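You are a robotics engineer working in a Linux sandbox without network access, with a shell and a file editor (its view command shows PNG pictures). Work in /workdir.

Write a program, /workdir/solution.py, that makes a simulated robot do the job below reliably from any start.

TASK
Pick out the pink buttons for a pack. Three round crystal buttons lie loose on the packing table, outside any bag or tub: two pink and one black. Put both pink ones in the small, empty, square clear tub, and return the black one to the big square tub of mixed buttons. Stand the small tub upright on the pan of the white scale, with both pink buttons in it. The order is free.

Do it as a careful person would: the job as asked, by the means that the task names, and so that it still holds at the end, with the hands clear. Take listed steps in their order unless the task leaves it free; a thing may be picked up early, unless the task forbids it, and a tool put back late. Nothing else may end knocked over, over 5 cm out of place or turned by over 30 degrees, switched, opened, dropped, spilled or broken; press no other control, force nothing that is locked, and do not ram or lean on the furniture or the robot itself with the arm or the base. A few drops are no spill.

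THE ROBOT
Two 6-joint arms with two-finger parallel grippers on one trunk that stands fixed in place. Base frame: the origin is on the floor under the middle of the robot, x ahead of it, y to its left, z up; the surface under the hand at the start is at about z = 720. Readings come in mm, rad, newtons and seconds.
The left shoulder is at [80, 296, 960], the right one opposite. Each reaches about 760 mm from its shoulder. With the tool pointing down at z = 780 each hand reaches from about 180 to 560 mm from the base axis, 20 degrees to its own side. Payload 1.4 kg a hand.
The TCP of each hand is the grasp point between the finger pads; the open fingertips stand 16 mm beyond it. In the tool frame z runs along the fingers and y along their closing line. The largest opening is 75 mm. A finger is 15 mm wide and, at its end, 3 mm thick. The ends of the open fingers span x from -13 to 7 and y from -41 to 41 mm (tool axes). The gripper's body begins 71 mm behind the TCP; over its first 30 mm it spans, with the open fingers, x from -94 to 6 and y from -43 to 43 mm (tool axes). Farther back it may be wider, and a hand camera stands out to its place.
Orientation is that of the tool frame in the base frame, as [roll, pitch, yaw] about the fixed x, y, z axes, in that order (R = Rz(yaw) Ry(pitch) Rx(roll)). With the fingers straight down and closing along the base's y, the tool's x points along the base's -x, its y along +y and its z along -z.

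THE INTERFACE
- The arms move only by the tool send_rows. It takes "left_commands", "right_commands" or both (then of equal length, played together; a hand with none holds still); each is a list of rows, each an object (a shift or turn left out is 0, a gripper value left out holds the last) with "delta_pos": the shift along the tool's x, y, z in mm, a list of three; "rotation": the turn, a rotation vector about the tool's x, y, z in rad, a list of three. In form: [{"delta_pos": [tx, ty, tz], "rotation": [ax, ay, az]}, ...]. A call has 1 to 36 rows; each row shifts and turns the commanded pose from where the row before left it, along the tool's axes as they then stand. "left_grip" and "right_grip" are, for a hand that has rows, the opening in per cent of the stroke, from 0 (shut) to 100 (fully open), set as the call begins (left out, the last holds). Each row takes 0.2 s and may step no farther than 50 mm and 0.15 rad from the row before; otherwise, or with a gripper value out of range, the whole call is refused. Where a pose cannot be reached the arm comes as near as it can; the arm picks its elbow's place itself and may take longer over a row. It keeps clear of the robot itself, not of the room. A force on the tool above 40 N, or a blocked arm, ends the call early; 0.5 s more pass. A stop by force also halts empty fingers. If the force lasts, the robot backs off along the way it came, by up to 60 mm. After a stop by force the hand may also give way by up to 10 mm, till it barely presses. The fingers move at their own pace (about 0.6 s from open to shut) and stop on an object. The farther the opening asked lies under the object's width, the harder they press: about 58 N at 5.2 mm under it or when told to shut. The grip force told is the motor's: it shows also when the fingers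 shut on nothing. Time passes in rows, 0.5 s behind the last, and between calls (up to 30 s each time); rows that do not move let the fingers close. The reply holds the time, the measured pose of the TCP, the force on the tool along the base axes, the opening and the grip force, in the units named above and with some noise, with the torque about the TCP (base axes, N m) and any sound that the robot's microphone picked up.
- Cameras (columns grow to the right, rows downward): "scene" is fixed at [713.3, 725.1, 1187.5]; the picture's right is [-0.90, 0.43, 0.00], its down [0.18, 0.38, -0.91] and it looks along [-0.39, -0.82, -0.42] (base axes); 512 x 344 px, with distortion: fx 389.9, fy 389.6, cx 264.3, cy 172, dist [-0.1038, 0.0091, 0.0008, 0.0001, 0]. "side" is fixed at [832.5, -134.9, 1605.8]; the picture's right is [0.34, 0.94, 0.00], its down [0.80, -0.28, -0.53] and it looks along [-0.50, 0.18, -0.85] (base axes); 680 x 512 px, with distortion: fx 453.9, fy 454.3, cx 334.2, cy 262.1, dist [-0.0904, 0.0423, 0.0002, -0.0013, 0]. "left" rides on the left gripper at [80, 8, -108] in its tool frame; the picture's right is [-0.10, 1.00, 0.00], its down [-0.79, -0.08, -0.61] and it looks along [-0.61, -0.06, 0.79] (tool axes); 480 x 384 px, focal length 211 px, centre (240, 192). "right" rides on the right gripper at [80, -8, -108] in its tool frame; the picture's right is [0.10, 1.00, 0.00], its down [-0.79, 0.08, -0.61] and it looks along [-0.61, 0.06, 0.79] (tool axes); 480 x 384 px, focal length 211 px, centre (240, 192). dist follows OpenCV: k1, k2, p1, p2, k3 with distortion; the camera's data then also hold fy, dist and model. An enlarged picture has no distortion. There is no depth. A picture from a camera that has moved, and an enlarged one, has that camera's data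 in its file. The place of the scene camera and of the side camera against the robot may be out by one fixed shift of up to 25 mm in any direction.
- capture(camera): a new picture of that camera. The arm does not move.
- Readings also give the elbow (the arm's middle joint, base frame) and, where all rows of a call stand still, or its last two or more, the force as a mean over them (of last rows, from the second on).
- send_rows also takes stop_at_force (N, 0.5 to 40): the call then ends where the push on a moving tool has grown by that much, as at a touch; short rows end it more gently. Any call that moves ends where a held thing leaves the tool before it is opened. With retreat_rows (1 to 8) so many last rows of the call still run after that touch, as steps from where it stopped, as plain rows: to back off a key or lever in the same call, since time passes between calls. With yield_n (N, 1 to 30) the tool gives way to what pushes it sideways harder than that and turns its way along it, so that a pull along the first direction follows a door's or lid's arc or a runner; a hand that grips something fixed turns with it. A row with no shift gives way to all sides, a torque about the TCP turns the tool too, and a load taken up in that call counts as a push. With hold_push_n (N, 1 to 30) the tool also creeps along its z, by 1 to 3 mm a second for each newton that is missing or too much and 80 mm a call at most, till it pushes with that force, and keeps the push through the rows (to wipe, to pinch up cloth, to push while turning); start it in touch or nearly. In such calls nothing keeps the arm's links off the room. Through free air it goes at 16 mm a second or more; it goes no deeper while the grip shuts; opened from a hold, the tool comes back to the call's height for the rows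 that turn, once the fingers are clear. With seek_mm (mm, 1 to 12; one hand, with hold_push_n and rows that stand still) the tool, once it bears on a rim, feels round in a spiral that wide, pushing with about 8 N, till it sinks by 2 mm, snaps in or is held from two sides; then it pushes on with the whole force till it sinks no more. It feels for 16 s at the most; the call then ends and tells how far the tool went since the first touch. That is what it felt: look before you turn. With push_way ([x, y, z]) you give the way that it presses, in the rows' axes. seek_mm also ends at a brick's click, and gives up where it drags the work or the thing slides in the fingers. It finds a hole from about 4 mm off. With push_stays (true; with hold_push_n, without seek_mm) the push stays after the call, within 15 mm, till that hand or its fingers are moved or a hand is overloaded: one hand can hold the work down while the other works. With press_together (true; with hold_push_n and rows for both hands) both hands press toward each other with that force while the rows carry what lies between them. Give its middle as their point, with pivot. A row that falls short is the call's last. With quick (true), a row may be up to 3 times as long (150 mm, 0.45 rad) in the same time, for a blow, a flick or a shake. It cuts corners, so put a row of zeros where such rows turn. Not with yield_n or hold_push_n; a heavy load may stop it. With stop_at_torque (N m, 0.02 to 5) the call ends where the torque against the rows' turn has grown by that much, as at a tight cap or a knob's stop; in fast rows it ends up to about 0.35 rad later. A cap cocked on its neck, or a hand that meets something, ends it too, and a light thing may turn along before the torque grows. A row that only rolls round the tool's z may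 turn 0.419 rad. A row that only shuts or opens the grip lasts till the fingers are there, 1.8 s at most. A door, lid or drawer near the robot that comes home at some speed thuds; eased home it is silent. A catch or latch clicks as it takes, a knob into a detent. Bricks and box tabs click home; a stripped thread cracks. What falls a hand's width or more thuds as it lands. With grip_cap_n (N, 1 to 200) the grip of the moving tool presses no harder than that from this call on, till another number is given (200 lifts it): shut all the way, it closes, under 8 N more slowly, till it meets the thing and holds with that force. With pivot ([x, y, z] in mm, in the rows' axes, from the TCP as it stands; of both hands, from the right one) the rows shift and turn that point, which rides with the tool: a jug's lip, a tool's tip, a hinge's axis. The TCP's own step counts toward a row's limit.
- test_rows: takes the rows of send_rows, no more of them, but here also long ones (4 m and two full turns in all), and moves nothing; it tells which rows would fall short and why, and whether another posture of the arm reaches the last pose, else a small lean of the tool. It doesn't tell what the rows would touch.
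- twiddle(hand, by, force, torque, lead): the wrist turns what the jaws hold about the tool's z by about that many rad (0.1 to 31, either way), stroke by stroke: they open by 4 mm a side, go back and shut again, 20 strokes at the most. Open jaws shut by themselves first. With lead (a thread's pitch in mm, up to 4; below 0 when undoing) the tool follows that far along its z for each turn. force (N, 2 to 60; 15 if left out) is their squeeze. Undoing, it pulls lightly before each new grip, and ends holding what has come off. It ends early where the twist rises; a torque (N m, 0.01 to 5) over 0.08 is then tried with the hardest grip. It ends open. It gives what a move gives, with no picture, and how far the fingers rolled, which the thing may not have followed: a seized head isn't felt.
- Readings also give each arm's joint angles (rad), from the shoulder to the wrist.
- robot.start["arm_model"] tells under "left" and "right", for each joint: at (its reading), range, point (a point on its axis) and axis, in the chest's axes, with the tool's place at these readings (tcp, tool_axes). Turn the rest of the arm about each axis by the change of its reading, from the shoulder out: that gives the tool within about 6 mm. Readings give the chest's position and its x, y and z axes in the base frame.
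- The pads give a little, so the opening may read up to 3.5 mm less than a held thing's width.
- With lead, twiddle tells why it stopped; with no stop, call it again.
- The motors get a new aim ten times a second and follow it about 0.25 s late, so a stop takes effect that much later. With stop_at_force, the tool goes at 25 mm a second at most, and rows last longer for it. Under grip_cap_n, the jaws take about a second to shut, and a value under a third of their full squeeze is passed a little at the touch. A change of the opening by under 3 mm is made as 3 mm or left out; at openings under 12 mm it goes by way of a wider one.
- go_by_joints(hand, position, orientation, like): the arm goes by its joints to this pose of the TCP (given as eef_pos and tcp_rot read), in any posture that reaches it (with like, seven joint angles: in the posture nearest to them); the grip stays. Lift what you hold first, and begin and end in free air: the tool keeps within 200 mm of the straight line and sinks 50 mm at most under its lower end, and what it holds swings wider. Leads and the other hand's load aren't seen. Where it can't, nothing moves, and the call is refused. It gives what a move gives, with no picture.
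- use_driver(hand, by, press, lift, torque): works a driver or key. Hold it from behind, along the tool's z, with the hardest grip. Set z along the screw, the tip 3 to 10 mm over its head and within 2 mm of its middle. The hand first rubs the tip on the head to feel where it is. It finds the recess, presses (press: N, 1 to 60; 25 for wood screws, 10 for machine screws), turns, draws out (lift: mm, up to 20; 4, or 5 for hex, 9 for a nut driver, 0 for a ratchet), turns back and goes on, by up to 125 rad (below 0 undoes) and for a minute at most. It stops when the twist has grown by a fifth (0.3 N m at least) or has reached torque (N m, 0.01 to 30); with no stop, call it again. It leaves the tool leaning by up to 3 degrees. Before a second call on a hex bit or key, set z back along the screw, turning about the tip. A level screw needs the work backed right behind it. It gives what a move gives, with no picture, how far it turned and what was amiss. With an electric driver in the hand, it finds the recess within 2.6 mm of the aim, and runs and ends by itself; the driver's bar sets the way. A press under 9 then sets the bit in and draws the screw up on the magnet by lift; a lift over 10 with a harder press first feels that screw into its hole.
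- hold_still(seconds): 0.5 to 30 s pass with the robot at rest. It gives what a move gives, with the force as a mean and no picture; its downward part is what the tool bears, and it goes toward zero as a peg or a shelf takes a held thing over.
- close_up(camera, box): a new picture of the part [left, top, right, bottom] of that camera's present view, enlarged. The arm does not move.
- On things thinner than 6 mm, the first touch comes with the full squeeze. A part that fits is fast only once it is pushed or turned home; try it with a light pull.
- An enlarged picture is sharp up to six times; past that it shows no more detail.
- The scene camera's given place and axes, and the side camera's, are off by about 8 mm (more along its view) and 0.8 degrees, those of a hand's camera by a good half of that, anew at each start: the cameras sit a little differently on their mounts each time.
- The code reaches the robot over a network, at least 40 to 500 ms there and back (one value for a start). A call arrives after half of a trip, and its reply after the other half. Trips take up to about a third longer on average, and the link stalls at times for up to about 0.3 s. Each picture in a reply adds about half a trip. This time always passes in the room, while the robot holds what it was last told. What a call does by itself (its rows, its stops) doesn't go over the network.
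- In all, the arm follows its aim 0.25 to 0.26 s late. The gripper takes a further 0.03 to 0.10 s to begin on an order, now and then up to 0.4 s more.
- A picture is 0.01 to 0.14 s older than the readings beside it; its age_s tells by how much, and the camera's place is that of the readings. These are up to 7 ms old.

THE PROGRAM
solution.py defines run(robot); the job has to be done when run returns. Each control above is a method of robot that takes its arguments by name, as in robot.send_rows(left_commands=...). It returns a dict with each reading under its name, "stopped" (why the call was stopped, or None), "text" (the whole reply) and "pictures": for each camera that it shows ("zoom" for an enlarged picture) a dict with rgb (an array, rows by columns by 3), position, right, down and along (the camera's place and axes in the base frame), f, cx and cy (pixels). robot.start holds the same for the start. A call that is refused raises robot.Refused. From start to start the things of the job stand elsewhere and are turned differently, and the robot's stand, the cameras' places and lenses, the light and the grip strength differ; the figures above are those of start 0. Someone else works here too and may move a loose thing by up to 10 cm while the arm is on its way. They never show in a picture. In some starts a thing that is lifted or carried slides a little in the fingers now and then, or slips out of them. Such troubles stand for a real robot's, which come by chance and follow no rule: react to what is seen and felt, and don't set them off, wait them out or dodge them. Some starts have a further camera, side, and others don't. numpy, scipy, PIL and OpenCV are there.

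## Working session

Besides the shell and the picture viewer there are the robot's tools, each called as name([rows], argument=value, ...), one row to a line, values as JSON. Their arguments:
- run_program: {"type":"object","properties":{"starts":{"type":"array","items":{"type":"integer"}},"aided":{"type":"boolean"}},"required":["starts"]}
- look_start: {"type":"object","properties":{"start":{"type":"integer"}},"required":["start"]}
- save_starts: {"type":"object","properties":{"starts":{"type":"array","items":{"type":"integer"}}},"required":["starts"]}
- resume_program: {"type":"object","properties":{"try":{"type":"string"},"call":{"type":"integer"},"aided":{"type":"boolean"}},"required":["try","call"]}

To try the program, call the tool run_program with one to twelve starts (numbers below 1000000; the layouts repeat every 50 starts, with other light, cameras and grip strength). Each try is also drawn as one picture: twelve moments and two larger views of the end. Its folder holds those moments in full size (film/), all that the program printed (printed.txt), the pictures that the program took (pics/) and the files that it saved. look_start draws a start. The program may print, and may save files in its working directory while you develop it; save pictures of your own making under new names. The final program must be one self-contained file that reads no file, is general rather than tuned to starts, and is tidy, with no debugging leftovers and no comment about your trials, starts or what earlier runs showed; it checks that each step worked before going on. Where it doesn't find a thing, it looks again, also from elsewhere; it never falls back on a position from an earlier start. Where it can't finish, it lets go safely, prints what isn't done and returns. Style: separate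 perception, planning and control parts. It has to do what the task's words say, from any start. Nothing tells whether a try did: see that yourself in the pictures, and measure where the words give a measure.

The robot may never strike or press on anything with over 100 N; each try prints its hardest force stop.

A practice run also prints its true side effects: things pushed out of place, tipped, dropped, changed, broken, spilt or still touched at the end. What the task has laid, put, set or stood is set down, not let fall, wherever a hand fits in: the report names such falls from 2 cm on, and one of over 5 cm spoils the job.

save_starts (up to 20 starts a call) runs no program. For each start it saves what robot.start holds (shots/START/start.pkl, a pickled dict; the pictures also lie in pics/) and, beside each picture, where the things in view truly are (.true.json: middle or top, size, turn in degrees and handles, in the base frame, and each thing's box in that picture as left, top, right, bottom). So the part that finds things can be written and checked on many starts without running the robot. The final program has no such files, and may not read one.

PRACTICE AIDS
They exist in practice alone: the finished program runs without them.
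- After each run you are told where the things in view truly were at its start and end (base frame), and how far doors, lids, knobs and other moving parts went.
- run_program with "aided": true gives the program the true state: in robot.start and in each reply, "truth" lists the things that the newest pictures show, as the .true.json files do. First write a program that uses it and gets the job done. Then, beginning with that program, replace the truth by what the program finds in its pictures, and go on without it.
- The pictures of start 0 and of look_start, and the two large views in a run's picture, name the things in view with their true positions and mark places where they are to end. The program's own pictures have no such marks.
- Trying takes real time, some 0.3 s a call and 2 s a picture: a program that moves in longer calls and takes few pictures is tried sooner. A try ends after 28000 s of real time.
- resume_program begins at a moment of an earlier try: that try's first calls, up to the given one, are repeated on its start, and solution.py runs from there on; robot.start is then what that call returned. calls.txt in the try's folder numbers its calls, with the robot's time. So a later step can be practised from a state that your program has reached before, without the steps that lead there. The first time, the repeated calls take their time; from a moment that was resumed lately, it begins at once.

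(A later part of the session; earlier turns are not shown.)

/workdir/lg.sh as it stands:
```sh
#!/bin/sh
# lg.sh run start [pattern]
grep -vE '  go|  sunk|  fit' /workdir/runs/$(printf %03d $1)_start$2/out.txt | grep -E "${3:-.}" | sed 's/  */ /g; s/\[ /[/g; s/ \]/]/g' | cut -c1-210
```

```bash
cd /workdir; ./lg.sh 23 86 'straddle|set_down|grip side=l asked=.0|SETBACK|sight.*button' | cut -c1-200; echo; grep -B44 -A8 'set_down' runs/023_start72/out.txt | tail -42 | sed 's/  */ /g; s/\[ /[/g; s/ \]/]/g' | cut -c1-130; for s in 54 77 83 75 72; do ./lg.sh 23 $s straddle | grep -v 'tilt=[78]' | cut -c1-200; done
```

```text
[54] sight view=16 thing=pink button ok=True at=[406.5 -64.5 720.] moved=[-0.7 0.1 0.] turned=0.00
[56] sight view=17 thing=pink button ok=True at=[406.2 -64.3 720.] moved=[-0.3 0.2 0.] turned=0.00
[70] straddle view=18 corner=[-3.2 -3. 6.3] floor=726.33 ahead=-0.66 aside=-0.42 window=[-0.4 12.] size=0.96 score=0.90 angles=[-0.1 0.3 -0.] tilt=8.29
[85] straddle view=19 corner=[-8.2 -5.8 6.5] floor=726.33 ahead=5.32 aside=-0.86 window=[-0.4 12.] size=0.96 score=0.87 angles=[0.1 0. -0.1] tilt=8.00
[105] set_down corner=[-16.2 12.2 8.] opening=13.00
[116] sight view=22 thing=pink button ok=True at=[504.6 300.5 720.] moved=[1.4 -0.6 0.] turned=0.00
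[118] sight view=23 thing=pink button ok=True at=[505. 300.9 720.] moved=[0.4 0.4 0.] turned=0.00
[133] straddle view=24 corner=[-4.3 -0.8 3.5] floor=723.49 ahead=2.40 aside=0.80 window=[-0.4 12.] size=0.98 score=0.86 angles=[-0.2 0.3 0.1] tilt=8.30
[134] grip side=l asked=[0.] width=13.00
[154] set_down corner=[12.9 0.2 4.9] opening=13.20
[164] sight view=27 thing=black button ok=True at=[681.1 210.7 720.] moved=[0.5 0.8 0.] turned=0.00
[166] sight view=28 thing=black button ok=True at=[682.3 211.3 720.] moved=[1.2 0.6 0.] turned=0.00
[194] straddle view=29 corner=[0.4 -0.6 -1.] floor=719.01 ahead=-1.16 aside=-0.82 window=[-1.9 3.3] size=0.92 score=0.70 angles=[0.2 -0.1 -0.4] tilt=36.88
[195] SETBACK why=the left arm was stopped: stopped in row 1 (left hand): the held thing left the tool; the commanded pose is now the measured one
[202] sight view=30 thing=black button ok=True at=[681.5 211.8 720.] moved=[-0.8 0.5 0.] turned=0.00
[204] sight view=31 thing=black button ok=True at=[681. 217.8 720.] moved=[-0.5 6. 0.] turned=0.00
[224] straddle view=32 corner=[1.3 -0.1 0.9] floor=720.87 ahead=-3.99 aside=-1.44 window=[-1.9 3.3] size=0.90 score=0.70 angles=[0.1 0.2 -0.3] tilt=37.20
[245] straddle view=33 corner=[-2.8 1. 0.7] floor=720.68 ahead=0.77 aside=-1.39 window=[-1.8 3.4] size=0.92 score=0.69 angles=[-0.1 -0.5 -0.2] tilt=36.50
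[246] grip side=l asked=[0.] width=12.70
[264] set_down corner=[28. -31.8 12.2] opening=12.40

[209] sunk sunk=0.09 missed=8.11 limit=17.96
[210] sunk sunk=0.10 missed=11.52 limit=17.96
[211] sunk sunk=0.10 missed=14.93 limit=17.96
[212] lower touched=True off=[1. -1.4 18.1 -0.2 0.4 0.1]
[213] fit a=None
[213] straddle view=30 corner=[-2.3 -1. 0.1] floor=720.13 ahead=1.77 aside=-1.37 window=[-0.8 7.5] size=0.94 score=0.83 angles=[-0
[214] grip side=l asked=[0.] width=13.30
[214] go side=l n=1 to=[597.7 230.3 749.5 -7.4 19. 0.3] d=12.00 miss_before=[3.3 -1.4 3.4 -0.1 1. 0.3]
[215] go side=l n=1 to=[575.3 232.9 815. -7.4 19. 0.3] d=79.66 miss_before=[-1.7 0.2 -11.4 -0. -0.4 -0.]
[216] go side=l n=1 to=[575.3 232.9 815. -7.4 19. 0.3] d=10.76 miss_before=[-6.2 1. -8.7 0. -1.6 0.]
[217] go side=l n=1 to=[603.3 94.3 827. -25.6 40. 0.] d=141.88 miss_before=[0. 0. 0.7 -0.1 -0.2 -0.]
[219] sight view=31 thing=big tub ok=True at=[712.9 -20.5 720.] moved=[5.5 -10.8 0.] turned=1.23
[219] go side=l n=1 to=[606.6 81.2 827. -24.3 40. 0.] d=15.10 miss_before=[0.7 1.8 1.5 0.3 0.2 -0.4]
[220] go side=l n=1 to=[635.1 68.3 789.8 -24.3 40. 0.] d=50.25 miss_before=[-0.6 0.3 1.5 -0.6 0.3 -0.]
[221] go side=l n=1 to=[656.5 58.7 799.3 -24.3 40. 0.] d=19.60 miss_before=[4.6 -0.2 13. 0.4 0.9 0.7]
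[222] sunk sunk=16.12 missed=0.00 limit=21.44
[222] go side=l n=1 to=[656.5 58.7 783.2 -24.3 40. 0.] d=5.94 miss_before=[-4.7 0.9 -12.6 0. -1.7 -0.3]
[223] sunk sunk=0.00 missed=0.00 limit=21.44
[224] sunk sunk=2.09 missed=3.50 limit=21.44
[225] sunk sunk=0.79 missed=4.91 limit=21.44
[226] sunk sunk=2.70 missed=7.62 limit=21.44
[226] go side=l n=1 to=[656.5 58.7 794.1 -24.3 40. 0.] d=13.90 miss_before=[12.1 -5.9 14.5 -0.1 4.2 0.2]
[227] sunk sunk=0.25 missed=0.00 limit=21.44
[228] sunk sunk=1.03 missed=3.25 limit=21.44
[229] sunk sunk=0.34 missed=5.72 limit=21.44
[230] sunk sunk=2.01 missed=8.87 limit=21.44
[231] sunk sunk=1.48 missed=10.36 limit=21.44
[232] sunk sunk=1.85 missed=12.37 limit=21.44
[233] sunk sunk=1.45 missed=14.02 limit=21.44
[234] sunk sunk=1.47 missed=16.07 limit=21.44
[235] sunk sunk=1.76 missed=18.10 limit=21.44
[236] sunk sunk=1.39 missed=19.84 limit=21.44
[237] lower touched=True off=[19. -6.4 14.7 0.1 4.9 0.3]
[237] set_down corner=[44.7 -62.8 49.2] opening=12.60
[238] grip side=l asked=[24.] width=23.80
[238] grip side=l asked=[24.] width=23.80
[238] go side=l n=1 to=[674.6 53.8 796.6 -24.1 44.3 0.] d=12.00 miss_before=[18.1 -4.8 -9.5 0.2 4.3 0.]
[239] go side=l n=1 to=[644.8 67.1 830. -24.1 44.3 0.] d=50.29 miss_before=[-10. 3.2 -11.7 0. -2.3 -0.2]
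[240] go side=l n=1 to=[644.8 67.1 830. -24.1 44.3 0.] d=31.56 miss_before=[-16.6 6.5 -26.1 -0.1 -5. -0.2]
[241] go side=l n=1 to=[571.4 49.6 887.7 -26.1 40. 0.] d=92.41 miss_before=[-4.7 1.8 -1. -0. -1.5 -0.1]
[244] sight view=32 thing=big tub ok=True at=[697.8 -13.6 720.] moved=[-15.1 6.9 0.] turned=1.88
[245] grip side=r asked=[26.] width=26.90
[124] straddle view=24 corner=[-0.5 0.1 7.7] floor=727.75 ahead=-1.58 aside=-1.86 window=[-4.6 3.9] size=0.94 score=0.90 angles=[0.2 -1.7 0.9] tilt=-28.70
[119] straddle view=23 corner=[-1.5 -1.5 -1.3] floor=718.72 ahead=-1.10 aside=-0.90 window=[-1.6 3.8] size=1.00 score=0.76 angles=[-0.3 -0. -0.1] tilt=32.97
[133] straddle view=24 corner=[-3.8 -1.7 -0.8] floor=718.72 ahead=0.64 aside=0.51 window=[-1.6 3.9] size=1.00 score=0.77 angles=[-0.3 -0.2 -0.] tilt=32.85
[71] straddle view=18 corner=[0.1 -1.3 11.8] floor=731.85 ahead=0.49 aside=2.02 window=[-3.5 5.1] size=0.96 score=0.95 angles=[0.1 -2.3 0.5] tilt=-35.33
[119] straddle view=23 corner=[3.4 -1.4 6.9] floor=726.88 ahead=-0.72 aside=4.13 window=[-3.7 4.9] size=0.94 score=0.89 angles=[0.4 -1.1 -0.6] tilt=-34.11
[135] straddle view=24 corner=[0.5 -3.1 6.7] floor=726.74 ahead=2.27 aside=1.48 window=[-3.7 4.8] size=0.94 score=0.90 angles=[0. -1. -0.1] tilt=-34.03
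[188] straddle view=29 corner=[-1.1 1.5 2.] floor=721.95 ahead=-4.80 aside=-1.84 window=[-0.6 10.3] size=0.94 score=0.87 angles=[0. 0.6 0.1] tilt=13.63
[206] straddle view=30 corner=[-10. 2.8 1.7] floor=721.69 ahead=3.93 aside=-0.36 window=[-0.6 10.8] size=0.92 score=0.84 angles=[0.1 -0.1 0.] tilt=12.94
[195] straddle view=30 corner=[-0.2 1.6 2.] floor=721.98 ahead=-0.38 aside=-1.26 window=[-1.6 3.8] size=0.92 score=0.72 angles=[0.1 0.1 -0.] tilt=33.13
[140] straddle view=24 corner=[2. 0.1 0.9] floor=720.89 ahead=-2.57 aside=-0.85 window=[-1.7 3.7] size=1.00 score=0.78 angles=[-0. 0.8 0.2] tilt=33.81
[160] straddle view=25 corner=[-0.6 -1.2 1.4] floor=720.89 ahead=-0.83 aside=0.62 window=[-1.7 3.8] size=1.00 score=0.78 angles=[-0.2 0.5 -0.1] tilt=33.54
[213] straddle view=30 corner=[-2.3 -1. 0.1] floor=720.13 ahead=1.77 aside=-1.37 window=[-0.8 7.5] size=0.94 score=0.83 angles=[-0.2 0.4 0.1] tilt=18.36
```

```bash
cd /workdir; ls; wc -l src/*; cat build.sh; cat dbg.py
```

```text
__pycache__
build.sh
cal1.py
cal2.py
dbg.py
dev.py
ed.py
exp_lib.py
exp_main.py
exp_probe.py
exp_survey.py
grid.py
lg.sh
obs0.pkl
obs3.pkl
obs6.pkl
pics
pnp.py
runs
shots
solution.py
src
src_ctx2
src_ctx3
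src_ctx4
start0
sv.py
t1.py
t10.py
t11.py
t12.py
t13.py
t14.py
t15.py
t16.py
t17.py
t18.py
t19.py
t2.py
t20.py
t20b.py
t21.py
t22.py
t23.py
t24.py
t25.py
t26.py
t27.py
t28.py
t29.py
t3.py
t30.py
t31.py
t32.py
t33.py
t4.py
t5.py
t6.py
t7.py
t8.py
t9.py
truth.py
v
   26 src/a_head.py
  154 src/b_geometry.py
  112 src/c_view.py
  120 src/d_buttons.py
  236 src/e_outlines.py
  196 src/f_world.py
  192 src/g_plan.py
  122 src/m_arm.py
  332 src/n_job.py
 1490 total
#!/bin/sh
cd /workdir; if [ "$1" = final ]; then cat src/[a-z]_*.py | grep -v '^ *NOTE(' > solution.py; else cat src/[a-z]_*.py dbg.py > solution.py; fi; python -m py_compile solution.py && wc -l solution.py


# ---- development wrapper
import pickle, traceback, time as _time
np.set_printoptions(precision=1, suppress=True, linewidth=200)
FIT = [0, 0]
OUT, VIEWS, CALLS, TRUTH = [], [], [0], {}
def _fmt(v):
    if isinstance(v, (float, np.floating)): return f'{v:.2f}'
    if isinstance(v, tuple): return str(np.array(v))
    return str(v).replace('\n', '')
def NOTE(tag, **kw): OUT.append(f'[{CALLS[0]}] {tag} ' + ' '.join(f'{k}={_fmt(v)}' for k, v in kw.items()))
def _deg(p): return np.r_[p[:3], np.degrees(p[3:])]
def _wrap(cls, name, after):
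    old = getattr(cls, name)
    def new(self, *a, **k):
        r = old(self, *a, **k); after(self, r, *a, **k); return r
    setattr(cls, name, new)
def _view(arm, v, picture):
    VIEWS.append(dict(side=arm.side, picture=picture, joints=arm.joints, opening=arm.opening, errors=arm.model.errors.copy(), call=CALLS[0],
                      things={t.shape.name: (t.position.copy(), t.yaw) for t in list(arm.plan.world.things.values())},
                      buttons=[(b.shape.name, b.position.copy()) for b in arm.plan.world.buttons], truth=dict(TRUTH)))
    v.number = len(VIEWS) - 1
_wrap(Arm, 'view', _view)
_go = Arm.go
def _go2(self, path, stride=32.0, within=None):
    z = self.pose
    NOTE('  go', side=self.side[0], n=len(path), to=_deg(path[-1]), d=np.linalg.norm((path[-1] - z)[:3]), miss_before=_deg(z - getattr(self, '_last', z)))
    self._last = path[-1]
    _go(self, path, stride, within)
Arm.go = _go2
_wrap(Arm, 'grip', lambda arm, r, *a, **k: NOTE('grip', side=arm.side[0], asked=a, width=arm.opening))
_wrap(Arm, 'lower', lambda arm, r, goal: NOTE('lower', touched=r, off=_deg(arm.pose - goal)))
_sight = World.sight
def _sight2(self, view, thing, *a, **k):
    p, y = thing.position.copy(), thing.yaw; r = _sight(self, view, thing, *a, **k)
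    NOTE('sight', view=view.number, thing=thing.shape.name, ok=r, at=thing.position, moved=thing.position - p, turned=np.degrees(thing.yaw - y)); return r
World.sight = _sight2
_wrap(World, 'take_survey', lambda w, r, *a, **k: NOTE('survey', **{f'{i}{t.shape.name}': np.r_[t.position[:2], np.degrees(t.yaw), sum(m.thing is t for m in w.matches)].round() for i, t in enumerate([*w.things.values(), *w.buttons])}))
TIPS = {}
_wrap(World, 'add_fingertips', lambda w, r, view, pixels: TIPS.update({view.model.side: (view.number, pixels)}))
_init = Setback.__init__
def _init2(self, *a): NOTE('SETBACK', why=a[0]); _init(self, *a)
Setback.__init__ = _init2
class _Robot:
    def __init__(self, r): self._r = r
    def __getattr__(self, n):
        f = getattr(self._r, n)
        if n not in ('send_rows', 'close_up', 'capture', 'test_rows', 'hold_still'): return f
        def g(**k):
            r = f(**k); CALLS[0] += 1
            for t in r.get('truth') or []:
                if t['name'] in ('small tub', 'square tub', 'button scale', 'oblong tub') and t['name'] in TRUTH:
                    o = TRUTH[t['name']]
                    if np.linalg.norm(np.subtract(o[1]['centre'], t['centre'])) > 6: NOTE('MOVED', name=t['name'], since=o[0], was=o[1]['centre'], now=t['centre'], yaw=(o[1]['yaw'], t['yaw']))
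                if t['name'] == 'crystal button' and t['name'] + str(t['centre']) not in TRUTH and t['foot_top_z'][1] == 725: NOTE('TRUEBUTTON', at=t['centre'])
                if t['name'] != 'lilac crystal button': TRUTH[t['name'] + (str(t['centre']) if t['name'] == 'crystal button' else '')] = (CALLS[0], t)
            if n == 'send_rows' and ('fall' in r['text'] or 'sound' in r['text']): NOTE('TEXT', text=[l for l in r['text'].split('\n') if 'fall' in l or 'sound' in l])
            return r
        return g
_run = run
def run(robot):
    t = _time.time()
    try: _run(_Robot(robot))
    except Exception: OUT.append(traceback.format_exc()); print(traceback.format_exc()[-300:])
    finally:
        NOTE('end', real=_time.time() - t)
        open('out.txt', 'w').write('\n'.join(OUT) + '\n'); pickle.dump((dict(robot.start, tips=TIPS), VIEWS), open('views.pkl', 'wb'))
```

```bash
cd /workdir; cat src/a_head.py src/b_geometry.py src/c_view.py src/d_buttons.py
```

```text
"""Put the two loose pink buttons in the small tub, stand it on the scale, and return the black button.

Lengths are in mm and angles in rad. The file has four parts: geometry, perception, planning and control.
"""
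import itertools
from collections import Counter
from dataclasses import dataclass, replace

import cv2
import numpy as np
from scipy.ndimage import gaussian_filter1d, map_coordinates
from scipy.spatial.transform import Rotation

TABLE_Z = 720.0
BUTTON_RADIUS, BUTTON_HEIGHT = 7.0, 5.0
BUTTON_Z = TABLE_Z + BUTTON_HEIGHT / 2
FULL_OPENING = 75.0
UP = np.array([0.0, 0.0, 1.0])
SIDES = {"left": 1.0, "right": -1.0}
WORK_AREA = ((110.0, 860.0), (-480.0, 720.0))

# The end of a finger in the tool frame: its corner on the camera's side, and the corner opposite.
TOE = np.array([7.0, 0.0, 16.0])
HEEL = np.array([-5.0, 0.0, 16.0])


# ======================================================================================================
# Geometry
# ======================================================================================================

def turn(rotation_vector):
    return Rotation.from_rotvec(rotation_vector).as_matrix()


def rotation_between(source, target):
    """The rotation vector, in the base frame, that turns the axes `source` into `target`."""
    return Rotation.from_matrix(target @ np.swapaxes(source, -1, -2)).as_rotvec()


def heading(angle):
    return np.stack([np.cos(angle), np.sin(angle), np.zeros_like(angle)], axis=-1)


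def wrap(angle, period=2 * np.pi):
    return (angle + period / 2) % period - period / 2


def at_height(point, z):
    return np.array([point[0], point[1], z], float)


def flat_distance(a, b):
    return float(np.hypot(a[0] - b[0], a[1] - b[1]))


def apply(axes, vectors):
    return (axes @ np.asarray(vectors, float)[..., None])[..., 0]


# A pose is [x, y, z, yaw, tilt, roll]. At zero angles the fingers point down and the camera is behind them;
# yaw turns the hand to the left, tilt swings the fingers forward and roll swings them to the left.

def tool_axes(angles):
    angles = np.asarray(angles, float)
    euler = angles.reshape(-1, 3)[:, [0, 2, 1]] * [1, 1, -1]
    return Rotation.from_euler("ZXY", euler).as_matrix().reshape(*angles.shape, 3) * [-1, 1, -1]


def pose_of(position, axes):
    return np.r_[position, Rotation.from_matrix(axes * [-1, 1, -1]).as_euler("ZXY")[[0, 2, 1]] * [1, -1, 1]]


def pose_with(tool_point, place, angles):
    """The pose, with these angles, that brings a point of the tool to that place."""
    return np.concatenate([place - apply(tool_axes(angles), tool_point), angles], axis=-1)


def carried(pose, tool_points):
    """Where points that ride with the tool are at that pose."""
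    return tool_points @ np.swapaxes(tool_axes(pose[..., 3:]), -1, -2) + pose[..., None, :3]


def lowest_corner(pose):
    return min(carried(pose, np.array([TOE, HEEL])), key=lambda corner: corner[2])


def raised(pose, rise):
    return pose + np.multiply.outer(rise, np.eye(6)[2])


def withdrawn(pose, z):
    """The pose drawn back along the fingers until the TCP is at height z."""
    fingers = tool_axes(pose[..., 3:])[..., 2]
    shift = fingers * ((z - pose[..., 2]) / fingers[..., 2])[..., None]
    return np.concatenate([pose[..., :3] + shift, pose[..., 3:]], axis=-1)


def subdivided(path, stride):
    """The path in steps of at most `stride`; a turn counts as its arc at 360 mm."""
    poses = [path[0]]
    for start, end in zip(path, path[1:]):
        length = max(np.linalg.norm((end - start)[:3]), 360 * np.linalg.norm((end - start)[3:]))
        poses.extend(np.linspace(start, end, int(length / stride) + 2)[1:])
    return np.array(poses)


def picture_pose(picture):
    axes = np.array([picture["right"], picture["down"], picture["along"]], float).T
    return np.array(picture["position"], float), Rotation.from_matrix(axes).as_matrix()


def tool_reading(reply, side):
    return np.array(reply[f"{side}_eef_pos"], float), Rotation.from_euler("xyz", reply[f"{side}_tcp_rot"]).as_matrix()


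class ArmModel:
    """One arm's joints and camera, and the errors by which its readings differ from where it truly is.

    The errors are offsets of the six joints, shifts of the shoulder, the tool and the camera, and a turn of the camera.
    """
    ERROR_SPREAD = np.repeat([0.015, 0.015, 0.02, 0.04, 0.04, 0.04, 4.0, 5.0, 4.5, 0.008], [1] * 6 + [3] * 4)

    def __init__(self, start, side):
        model, chest = start["arm_model"][side], np.array(start["chest position"], float)
        self.side = side
        self.used = [j for j, axis in enumerate(model["axis"]) if np.any(axis)]
        axes = np.array(model["axis"], float)[self.used]
        self.axes = axes / np.linalg.norm(axes, axis=1, keepdims=True)
        self.points = np.array(model["point"], float)[self.used] + chest
        self.home = np.array(model["at"], float)[self.used]
        self.limits = np.array(model["range"], float)[self.used]
        self.home_tcp = np.array(model["tcp"], float) + chest
        self.home_axes = Rotation.from_matrix(np.array(model["tool_axes"]).T).as_matrix()
        (tcp, tool), (lens, camera) = tool_reading(start, side), picture_pose(start["pictures"][side])
        self.mount_position, self.mount_axes = (lens - tcp) @ tool, tool.T @ camera
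        self.errors = np.zeros(len(self.ERROR_SPREAD))

    def forward(self, joints):
        """For rows of joint angles: the TCP, the tool's axes, and each joint's axis and a point on it."""
        rotation, shift = np.eye(3)[None], np.zeros((len(joints), 3))
        axes, points = np.zeros((2, len(joints), 6, 3))
        for j in range(6):
            axes[:, j], points[:, j] = rotation @ self.axes[j], rotation @ self.points[j] + shift
            rotation = rotation @ turn(np.outer(joints[:, j] - self.home[j], self.axes[j]))
            shift = points[:, j] - rotation @ self.points[j]
        return rotation @ self.home_tcp + shift, rotation @ self.home_axes, axes, points

    def true_tool(self, joints, tcp, axes):
        """The true poses of the tool for rows of readings."""
        read_tcp, read_axes, _, _ = self.forward(joints)
        true_tcp, true_axes, _, _ = self.forward(joints + self.errors[:6])
        rotation = true_axes @ read_axes.transpose(0, 2, 1)
        return true_tcp + apply(rotation, tcp - read_tcp + axes @ self.errors[9:12]) + self.errors[6:9], rotation @ axes

    def camera(self, tcp, axes):
        """The true pose of the camera for a true pose of the tool."""
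        return tcp + axes @ (self.mount_position + self.errors[12:15]), axes @ self.mount_axes @ turn(self.errors[15:])

    def bearing(self, point):
        return np.arctan2(point[..., 1] - self.points[0, 1], point[..., 0] - self.points[0, 0])

    def inverse(self, poses):
        """For rows of true poses: the joint readings, and how far they stay from their limits (below 0: out of reach)."""
        axes = tool_axes(poses[:, 3:])
        positions = poses[:, :3] - self.errors[6:9] - axes @ self.errors[9:12]
        low, high = self.limits.T
        joints = np.tile([0.0, 0.5, 1.6, 0.8, np.pi / 2, 0.0], (len(positions), 1))
        joints[:, 0] = self.bearing(positions) * self.axes[0, 2]
        joints[:, 5] = -wrap(poses[:, 3] - self.bearing(positions)) * self.axes[0, 2]
        for _ in range(16):
            tcp, tool, joint_axes, points = self.forward(joints + self.errors[:6])
            error = np.hstack([positions - tcp, 200 * rotation_between(tool, axes)])
            jacobian = np.concatenate([np.cross(joint_axes, tcp[:, None] - points), 200 * joint_axes], axis=2)
            step = np.linalg.solve(jacobian @ jacobian.transpose(0, 2, 1) + 25 * np.eye(6), jacobian @ error[..., None])
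            joints = np.clip(joints + np.clip(step[..., 0], -0.4, 0.4), low, high)
        room = np.minimum(joints - low, high - joints)
        room[:, 2] = np.minimum(room[:, 2], joints[:, 2] - low[2] - 0.48)  # the elbow keeps a bend
        return joints, np.where(np.linalg.norm(error, axis=1) < 1.0, room.min(axis=1), -1.0)


# ======================================================================================================
# Perception
# ======================================================================================================

class View:
    """A picture and the pose of the camera that took it."""

    def __init__(self, picture):
        self.rgb = picture["rgb"]
        self.focal = np.array([picture["f"], picture.get("fy", picture["f"])], float)
        self.centre = np.array([picture["cx"], picture["cy"]], float) - 0.5
        self.position, self.axes = picture_pose(picture)
        self.free = np.ones(self.rgb.shape[:2], np.uint8)

    def project(self, points):
        local = (np.asarray(points, float) - self.position) @ self.axes
        return np.clip(local[..., :2] / np.maximum(local[..., 2:], 1e-3), -3, 3) * self.focal + self.centre

    def point_at(self, pixel, z):
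        ray = self.axes @ np.append((np.asarray(pixel) - self.centre) / self.focal, 1.0)
        return self.position + ray * (z - self.position[2]) / ray[2]

    def pixel_size(self, point):
        """The width on the table, across the line of sight, of one pixel at that point."""
        return max((point - self.position) @ self.axes[:, 2], 1.0) / self.focal[0]

    def sees(self, points):
        column, row = np.rint(self.project(points)).astype(int).T
        height, width = self.free.shape
        inside = (column >= 0) & (column < width) & (row >= 0) & (row < height)
        return inside & (self.free[row.clip(0, height - 1), column.clip(0, width - 1)] > 0)


class HandView(View):
    """A picture from a hand's camera, with the arm's readings at that moment and the gripper masked out."""

    def __init__(self, picture, model, joints, opening):
        super().__init__(picture)
        self.model, self.opening = model, opening
        tool = self.axes @ model.mount_axes.T
        self.reading = joints, self.position - tool @ model.mount_position, tool
        self.locate()

    def locate(self):
        """Take up the newest estimate of the arm's errors."""
        self.tcp, self.tool = (rows[0] for rows in self.model.true_tool(*(part[None] for part in self.reading)))
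        self.position, self.axes = self.model.camera(self.tcp, self.tool)
        self.free[:] = 1
        fingers = [part * [1, sign, 1] for sign in (-1, 1) for part in finger_parts(self.opening)]
        for part in fingers + [np.array(list(itertools.product((-94, 14), (-70, 70), (-62, -101))), float)]:
            hull = cv2.convexHull(np.rint(self.project(part @ self.tool.T + self.tcp)).astype(np.int32))
            cv2.fillConvexPoly(self.free, hull, 0)
            cv2.polylines(self.free, [hull], True, 0, int(0.04 * self.focal[0]))


def find_fingertips(pictures):
    """The pixels of the two toes, from like pictures over different backgrounds, or None."""
    greys = [cv2.GaussianBlur(picture["rgb"].astype(np.float32).mean(axis=2), (0, 0), 1.0) for picture in pictures]
    brightest = np.max([grey / np.percentile(grey, 85) for grey in greys], axis=0)
    dark = cv2.morphologyEx((brightest < 0.55).astype(np.uint8), cv2.MORPH_OPEN, np.ones((3, 3), np.uint8))
    labels = cv2.connectedComponents(dark)[1]
    tips = []
    for label in np.unique(labels[-3]):
        rows, columns = np.nonzero(labels == label)
        if label and len(rows) > 1500:
            tips.append((columns[rows < rows.min() + 4].mean(), rows.min() - 0.5))
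    return np.array(sorted(tips)) if len(tips) == 2 else None


def finger_parts(opening):
    """The finger on the tool's +y side, as the corners of two convex parts."""
    def section(z, back, thickness):
        return [(x, opening / 2 + y, z) for x in (7.0, back) for y in (0.0, thickness)]
    return [np.array(section(16, -5, 3) + section(-8, -23, 8)),
            np.array(section(-8, -23, 8) + section(-62, -94, 26))]


class Plan:
    """A view redrawn from above as if all it shows lay at height z; rows run along x and columns along y."""

    def __init__(self, view, region, z, step):
        (x0, x1), (y0, y1) = region
        self.origin, self.step, self.z = np.array([x0, y0], float), step, z
        x, y = np.meshgrid(np.arange(x0, x1, step), np.arange(y0, y1, step), indexing="ij")
        self.points = np.dstack([x, y, np.full_like(x, z)])
        self.pixels = view.project(self.points).astype(np.float32)
        self.rgb = self.sample(view.rgb)
        self.valid = cv2.remap(view.free, self.pixels, None, cv2.INTER_NEAREST) > 0

    def sample(self, image):
        return cv2.remap(image, self.pixels, None, cv2.INTER_LINEAR, borderMode=cv2.BORDER_REPLICATE)

    def point(self, row, column):
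        return np.append(self.origin + self.step * np.array([row, column]), self.z)


def around(point, radius):
    return (point[0] - radius, point[0] + radius), (point[1] - radius, point[1] + radius)


def log_image(rgb):
    return np.log(rgb.astype(np.float32) + 6.0)


def stitch(left, right):
    """Two enlarged pictures of neighbouring boxes as one, with their exposures matched at the seam."""
    seam_left, seam_right = left["rgb"][:, -2:].mean(axis=1) + 1, right["rgb"][:, :2].mean(axis=1) + 1
    gain = np.sqrt(np.median(seam_left / seam_right, axis=0))
    rgb = np.hstack([left["rgb"] / gain, right["rgb"] * gain]).clip(0, 255).astype(np.uint8)
    return dict(left, rgb=rgb)


# ---- Buttons -----------------------------------------------------------------------------------------

@dataclass
class Spot:
    """A small round thing seen lying by itself."""
    shape: "Shape"
    position: np.ndarray
    view: View
    pixel: np.ndarray


def button_outline(view, centre, count=36, grow=0.0):
    """Points of a button's silhouette as seen from the view, carried onto its middle plane, and their normals."""
    sight = centre - view.position
    slant = np.hypot(sight[0], sight[1]) / max(-sight[2], 1.0)
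    bearing = np.arctan2(sight[1], sight[0])
    angles = np.linspace(0, 2 * np.pi, count, endpoint=False)
    along = max(BUTTON_RADIUS + 0.9 * slant, 0.72 * BUTTON_RADIUS + BUTTON_HEIGHT / 2 * slant) + grow
    across = BUTTON_RADIUS + grow
    points = np.c_[along * np.cos(angles), across * np.sin(angles), np.zeros(count)]
    normals = np.c_[np.cos(angles) / along, np.sin(angles) / across, np.zeros(count)]
    normals /= np.linalg.norm(normals, axis=1, keepdims=True)
    return points @ turn(UP * bearing).T, normals @ turn(UP * bearing).T


def find_spots(view, region):
    """Pink or black discs of about a button's size that have bare table around them."""
    plan = Plan(view, region, BUTTON_Z, 1.0)
    image, ground = log_image(plan.rgb), log_image(cv2.medianBlur(plan.rgb, 45))
    change = image - ground
    evidence = np.maximum(-change[..., 1], 2.5 * (change[..., 0] - change[..., 1]))
    evidence = cv2.GaussianBlur(evidence, (0, 0), 3.0) * plan.valid
    peaks = (evidence > 0.2) & (evidence == cv2.dilate(evidence, np.ones((15, 15)))) & (ground[..., 1] > 3.5)
    spots = []
    for row, column in zip(*np.nonzero(peaks)):
        spot = examine_spot(view, plan.point(row, column))
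        if spot is not None and all(flat_distance(spot.position, other.position) > 8 for other in spots):
            spots.append(spot)
    return spots


def examine_spot(view, guess):
    """The spot at `guess`, if its shape, colour and surroundings are those of a loose button."""
    if view.pixel_size(guess) > 3.2 or view.position[2] - guess[2] < 0.25 * flat_distance(view.position, guess):
        return None
    patch = Plan(view, around(guess, 32), BUTTON_Z, 0.5)

    def disc(grow):
        corners = (button_outline(view, guess, grow=grow)[0] + guess)[:, :2] - patch.origin
        canvas = np.zeros(patch.valid.shape, np.uint8)
        return cv2.fillConvexPoly(canvas, np.rint(corners[:, ::-1] / patch.step).astype(np.int32), 1) > 0

    core, ring = disc(-1.0), disc(12.0) & ~disc(6.0)
    if not patch.valid[disc(2.0)].all() or patch.valid[ring].mean() < 0.6:
        return None
    ring &= patch.valid
    image = log_image(cv2.GaussianBlur(patch.rgb, (0, 0), 1.0))
    change = image - np.median(image[ring], axis=0)
    redness, dimming = change[..., 0] - change[..., 1], 1 - np.exp(change[..., 1])
    pink = np.percentile(redness[core], 70) > 0.13
    signal = redness if pink else dimming
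    level = np.percentile(signal[core], 75)
    mask = (signal > (0.35 if pink else 0.6) * level) & patch.valid
    labels = cv2.connectedComponents(mask.astype(np.uint8))[1]
    blob = np.isin(labels, labels[core & mask])
    tinted = np.ptp(change, axis=2) > 0.16
    if level < (0.13 if pink else 0.5) or (blob & ring).any() or (mask | tinted)[ring].mean() > 0.25:
        return None
    red, green, blue = np.median(change[blob], axis=0)
    if (blue - green < 0.03 or blue > red + 0.03) if pink else np.ptp([red, green, blue]) > 0.3:
        return None
    moments = cv2.moments(cv2.convexHull(cv2.findNonZero(blob.astype(np.uint8))))
    if moments["m00"] < 100 or blob.sum() < 0.6 * moments["m00"]:
        return None
    spread = np.array([[moments["mu02"], moments["mu11"]], [moments["mu11"], moments["mu20"]]]) / moments["m00"]
    expected = np.cov(button_outline(view, guess)[0][:, :2].T, bias=True) / 2 / patch.step ** 2
    narrow, wide = np.sqrt(np.sort(np.linalg.eigvals(np.linalg.solve(expected, spread)).real))
    if narrow < 0.65 or wide > 1.7 or wide > 1.5 * narrow:
        return None
    position = patch.point(moments["m01"] / moments["m00"], moments["m10"] / moments["m00"])
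    return Spot(PINK if pink else BLACK, position, view, view.project(position))


def fit_button(view, guess, shape, expected):
    """The place near `guess` at which a button's silhouette best fits, or the expected one if none shows."""
    image = log_image(view.rgb)
    signal = image[..., 0] - image[..., 1] if shape is PINK else -image.mean(axis=2)
    outline, normals = button_outline(view, guess)
    gap = max(0.5, 0.9 * view.pixel_size(guess))
    signal = cv2.GaussianBlur(signal, (0, 0), max(0.6, 0.5 * gap / view.pixel_size(guess)))
    contrast = 0.2 if shape is PINK else 0.6
    best, size = np.array(guess, float), 1.0
    for span, step, resizes in ((16.0, 0.8, (-0.1, 0, 0.1)), (0.8, 0.2, (-0.04, -0.02, 0, 0.02, 0.04))):
        shifts = np.arange(-span, span + step / 2, step)
        grid = np.array(list(itertools.product(shifts, shifts, resizes)))
        centres, sizes = best + grid * [1, 1, 0], size + grid[:, 2]
        edges = centres[:, None] + sizes[:, None, None] * outline
        inner, outer = (map_coordinates(signal, np.moveaxis(view.project(edges + sign * gap * normals), -1, 0)[::-1],
                                        order=1, mode="nearest") for sign in (-1, 1))
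        scores = np.tanh((inner - outer) / contrast).mean(axis=1)
        best, size = centres[scores.argmax()], sizes[scores.argmax()]
    NOTE('  fit', a=FIT.__setitem__(slice(None), [size, scores.max()]))
    return best if scores.max() > 0.4 else expected


def pinks_in(view, tub):
    """The places, in the tub's frame, of the pink buttons on its floor."""
    plan = Plan(view, around(tub.position, 75), tub.position[2] + BUTTON_HEIGHT, 0.5)
    floor = (tub.outside(plan.points) < -4) & plan.valid
    image = log_image(cv2.GaussianBlur(plan.rgb, (0, 0), 1.5))
    redness = image[..., 0] - image[..., 1]
    redness -= np.median(redness[floor])
    mask = floor & (redness > max(0.09, 0.35 * np.percentile(redness[floor], 99)))
    mask = cv2.morphologyEx(mask.astype(np.uint8), cv2.MORPH_CLOSE, np.ones((9, 9), np.uint8))
    _, _, stats, centres = cv2.connectedComponentsWithStats(mask)
    one = cv2.contourArea(button_outline(view, tub.position)[0][:, :2].astype(np.float32)) / plan.step ** 2
    return [tub.local(plan.point(row, column)) for area, (column, row) in zip(stats[1:, cv2.CC_STAT_AREA], centres[1:])
            for _ in range(int(area / one + 0.55))]
```

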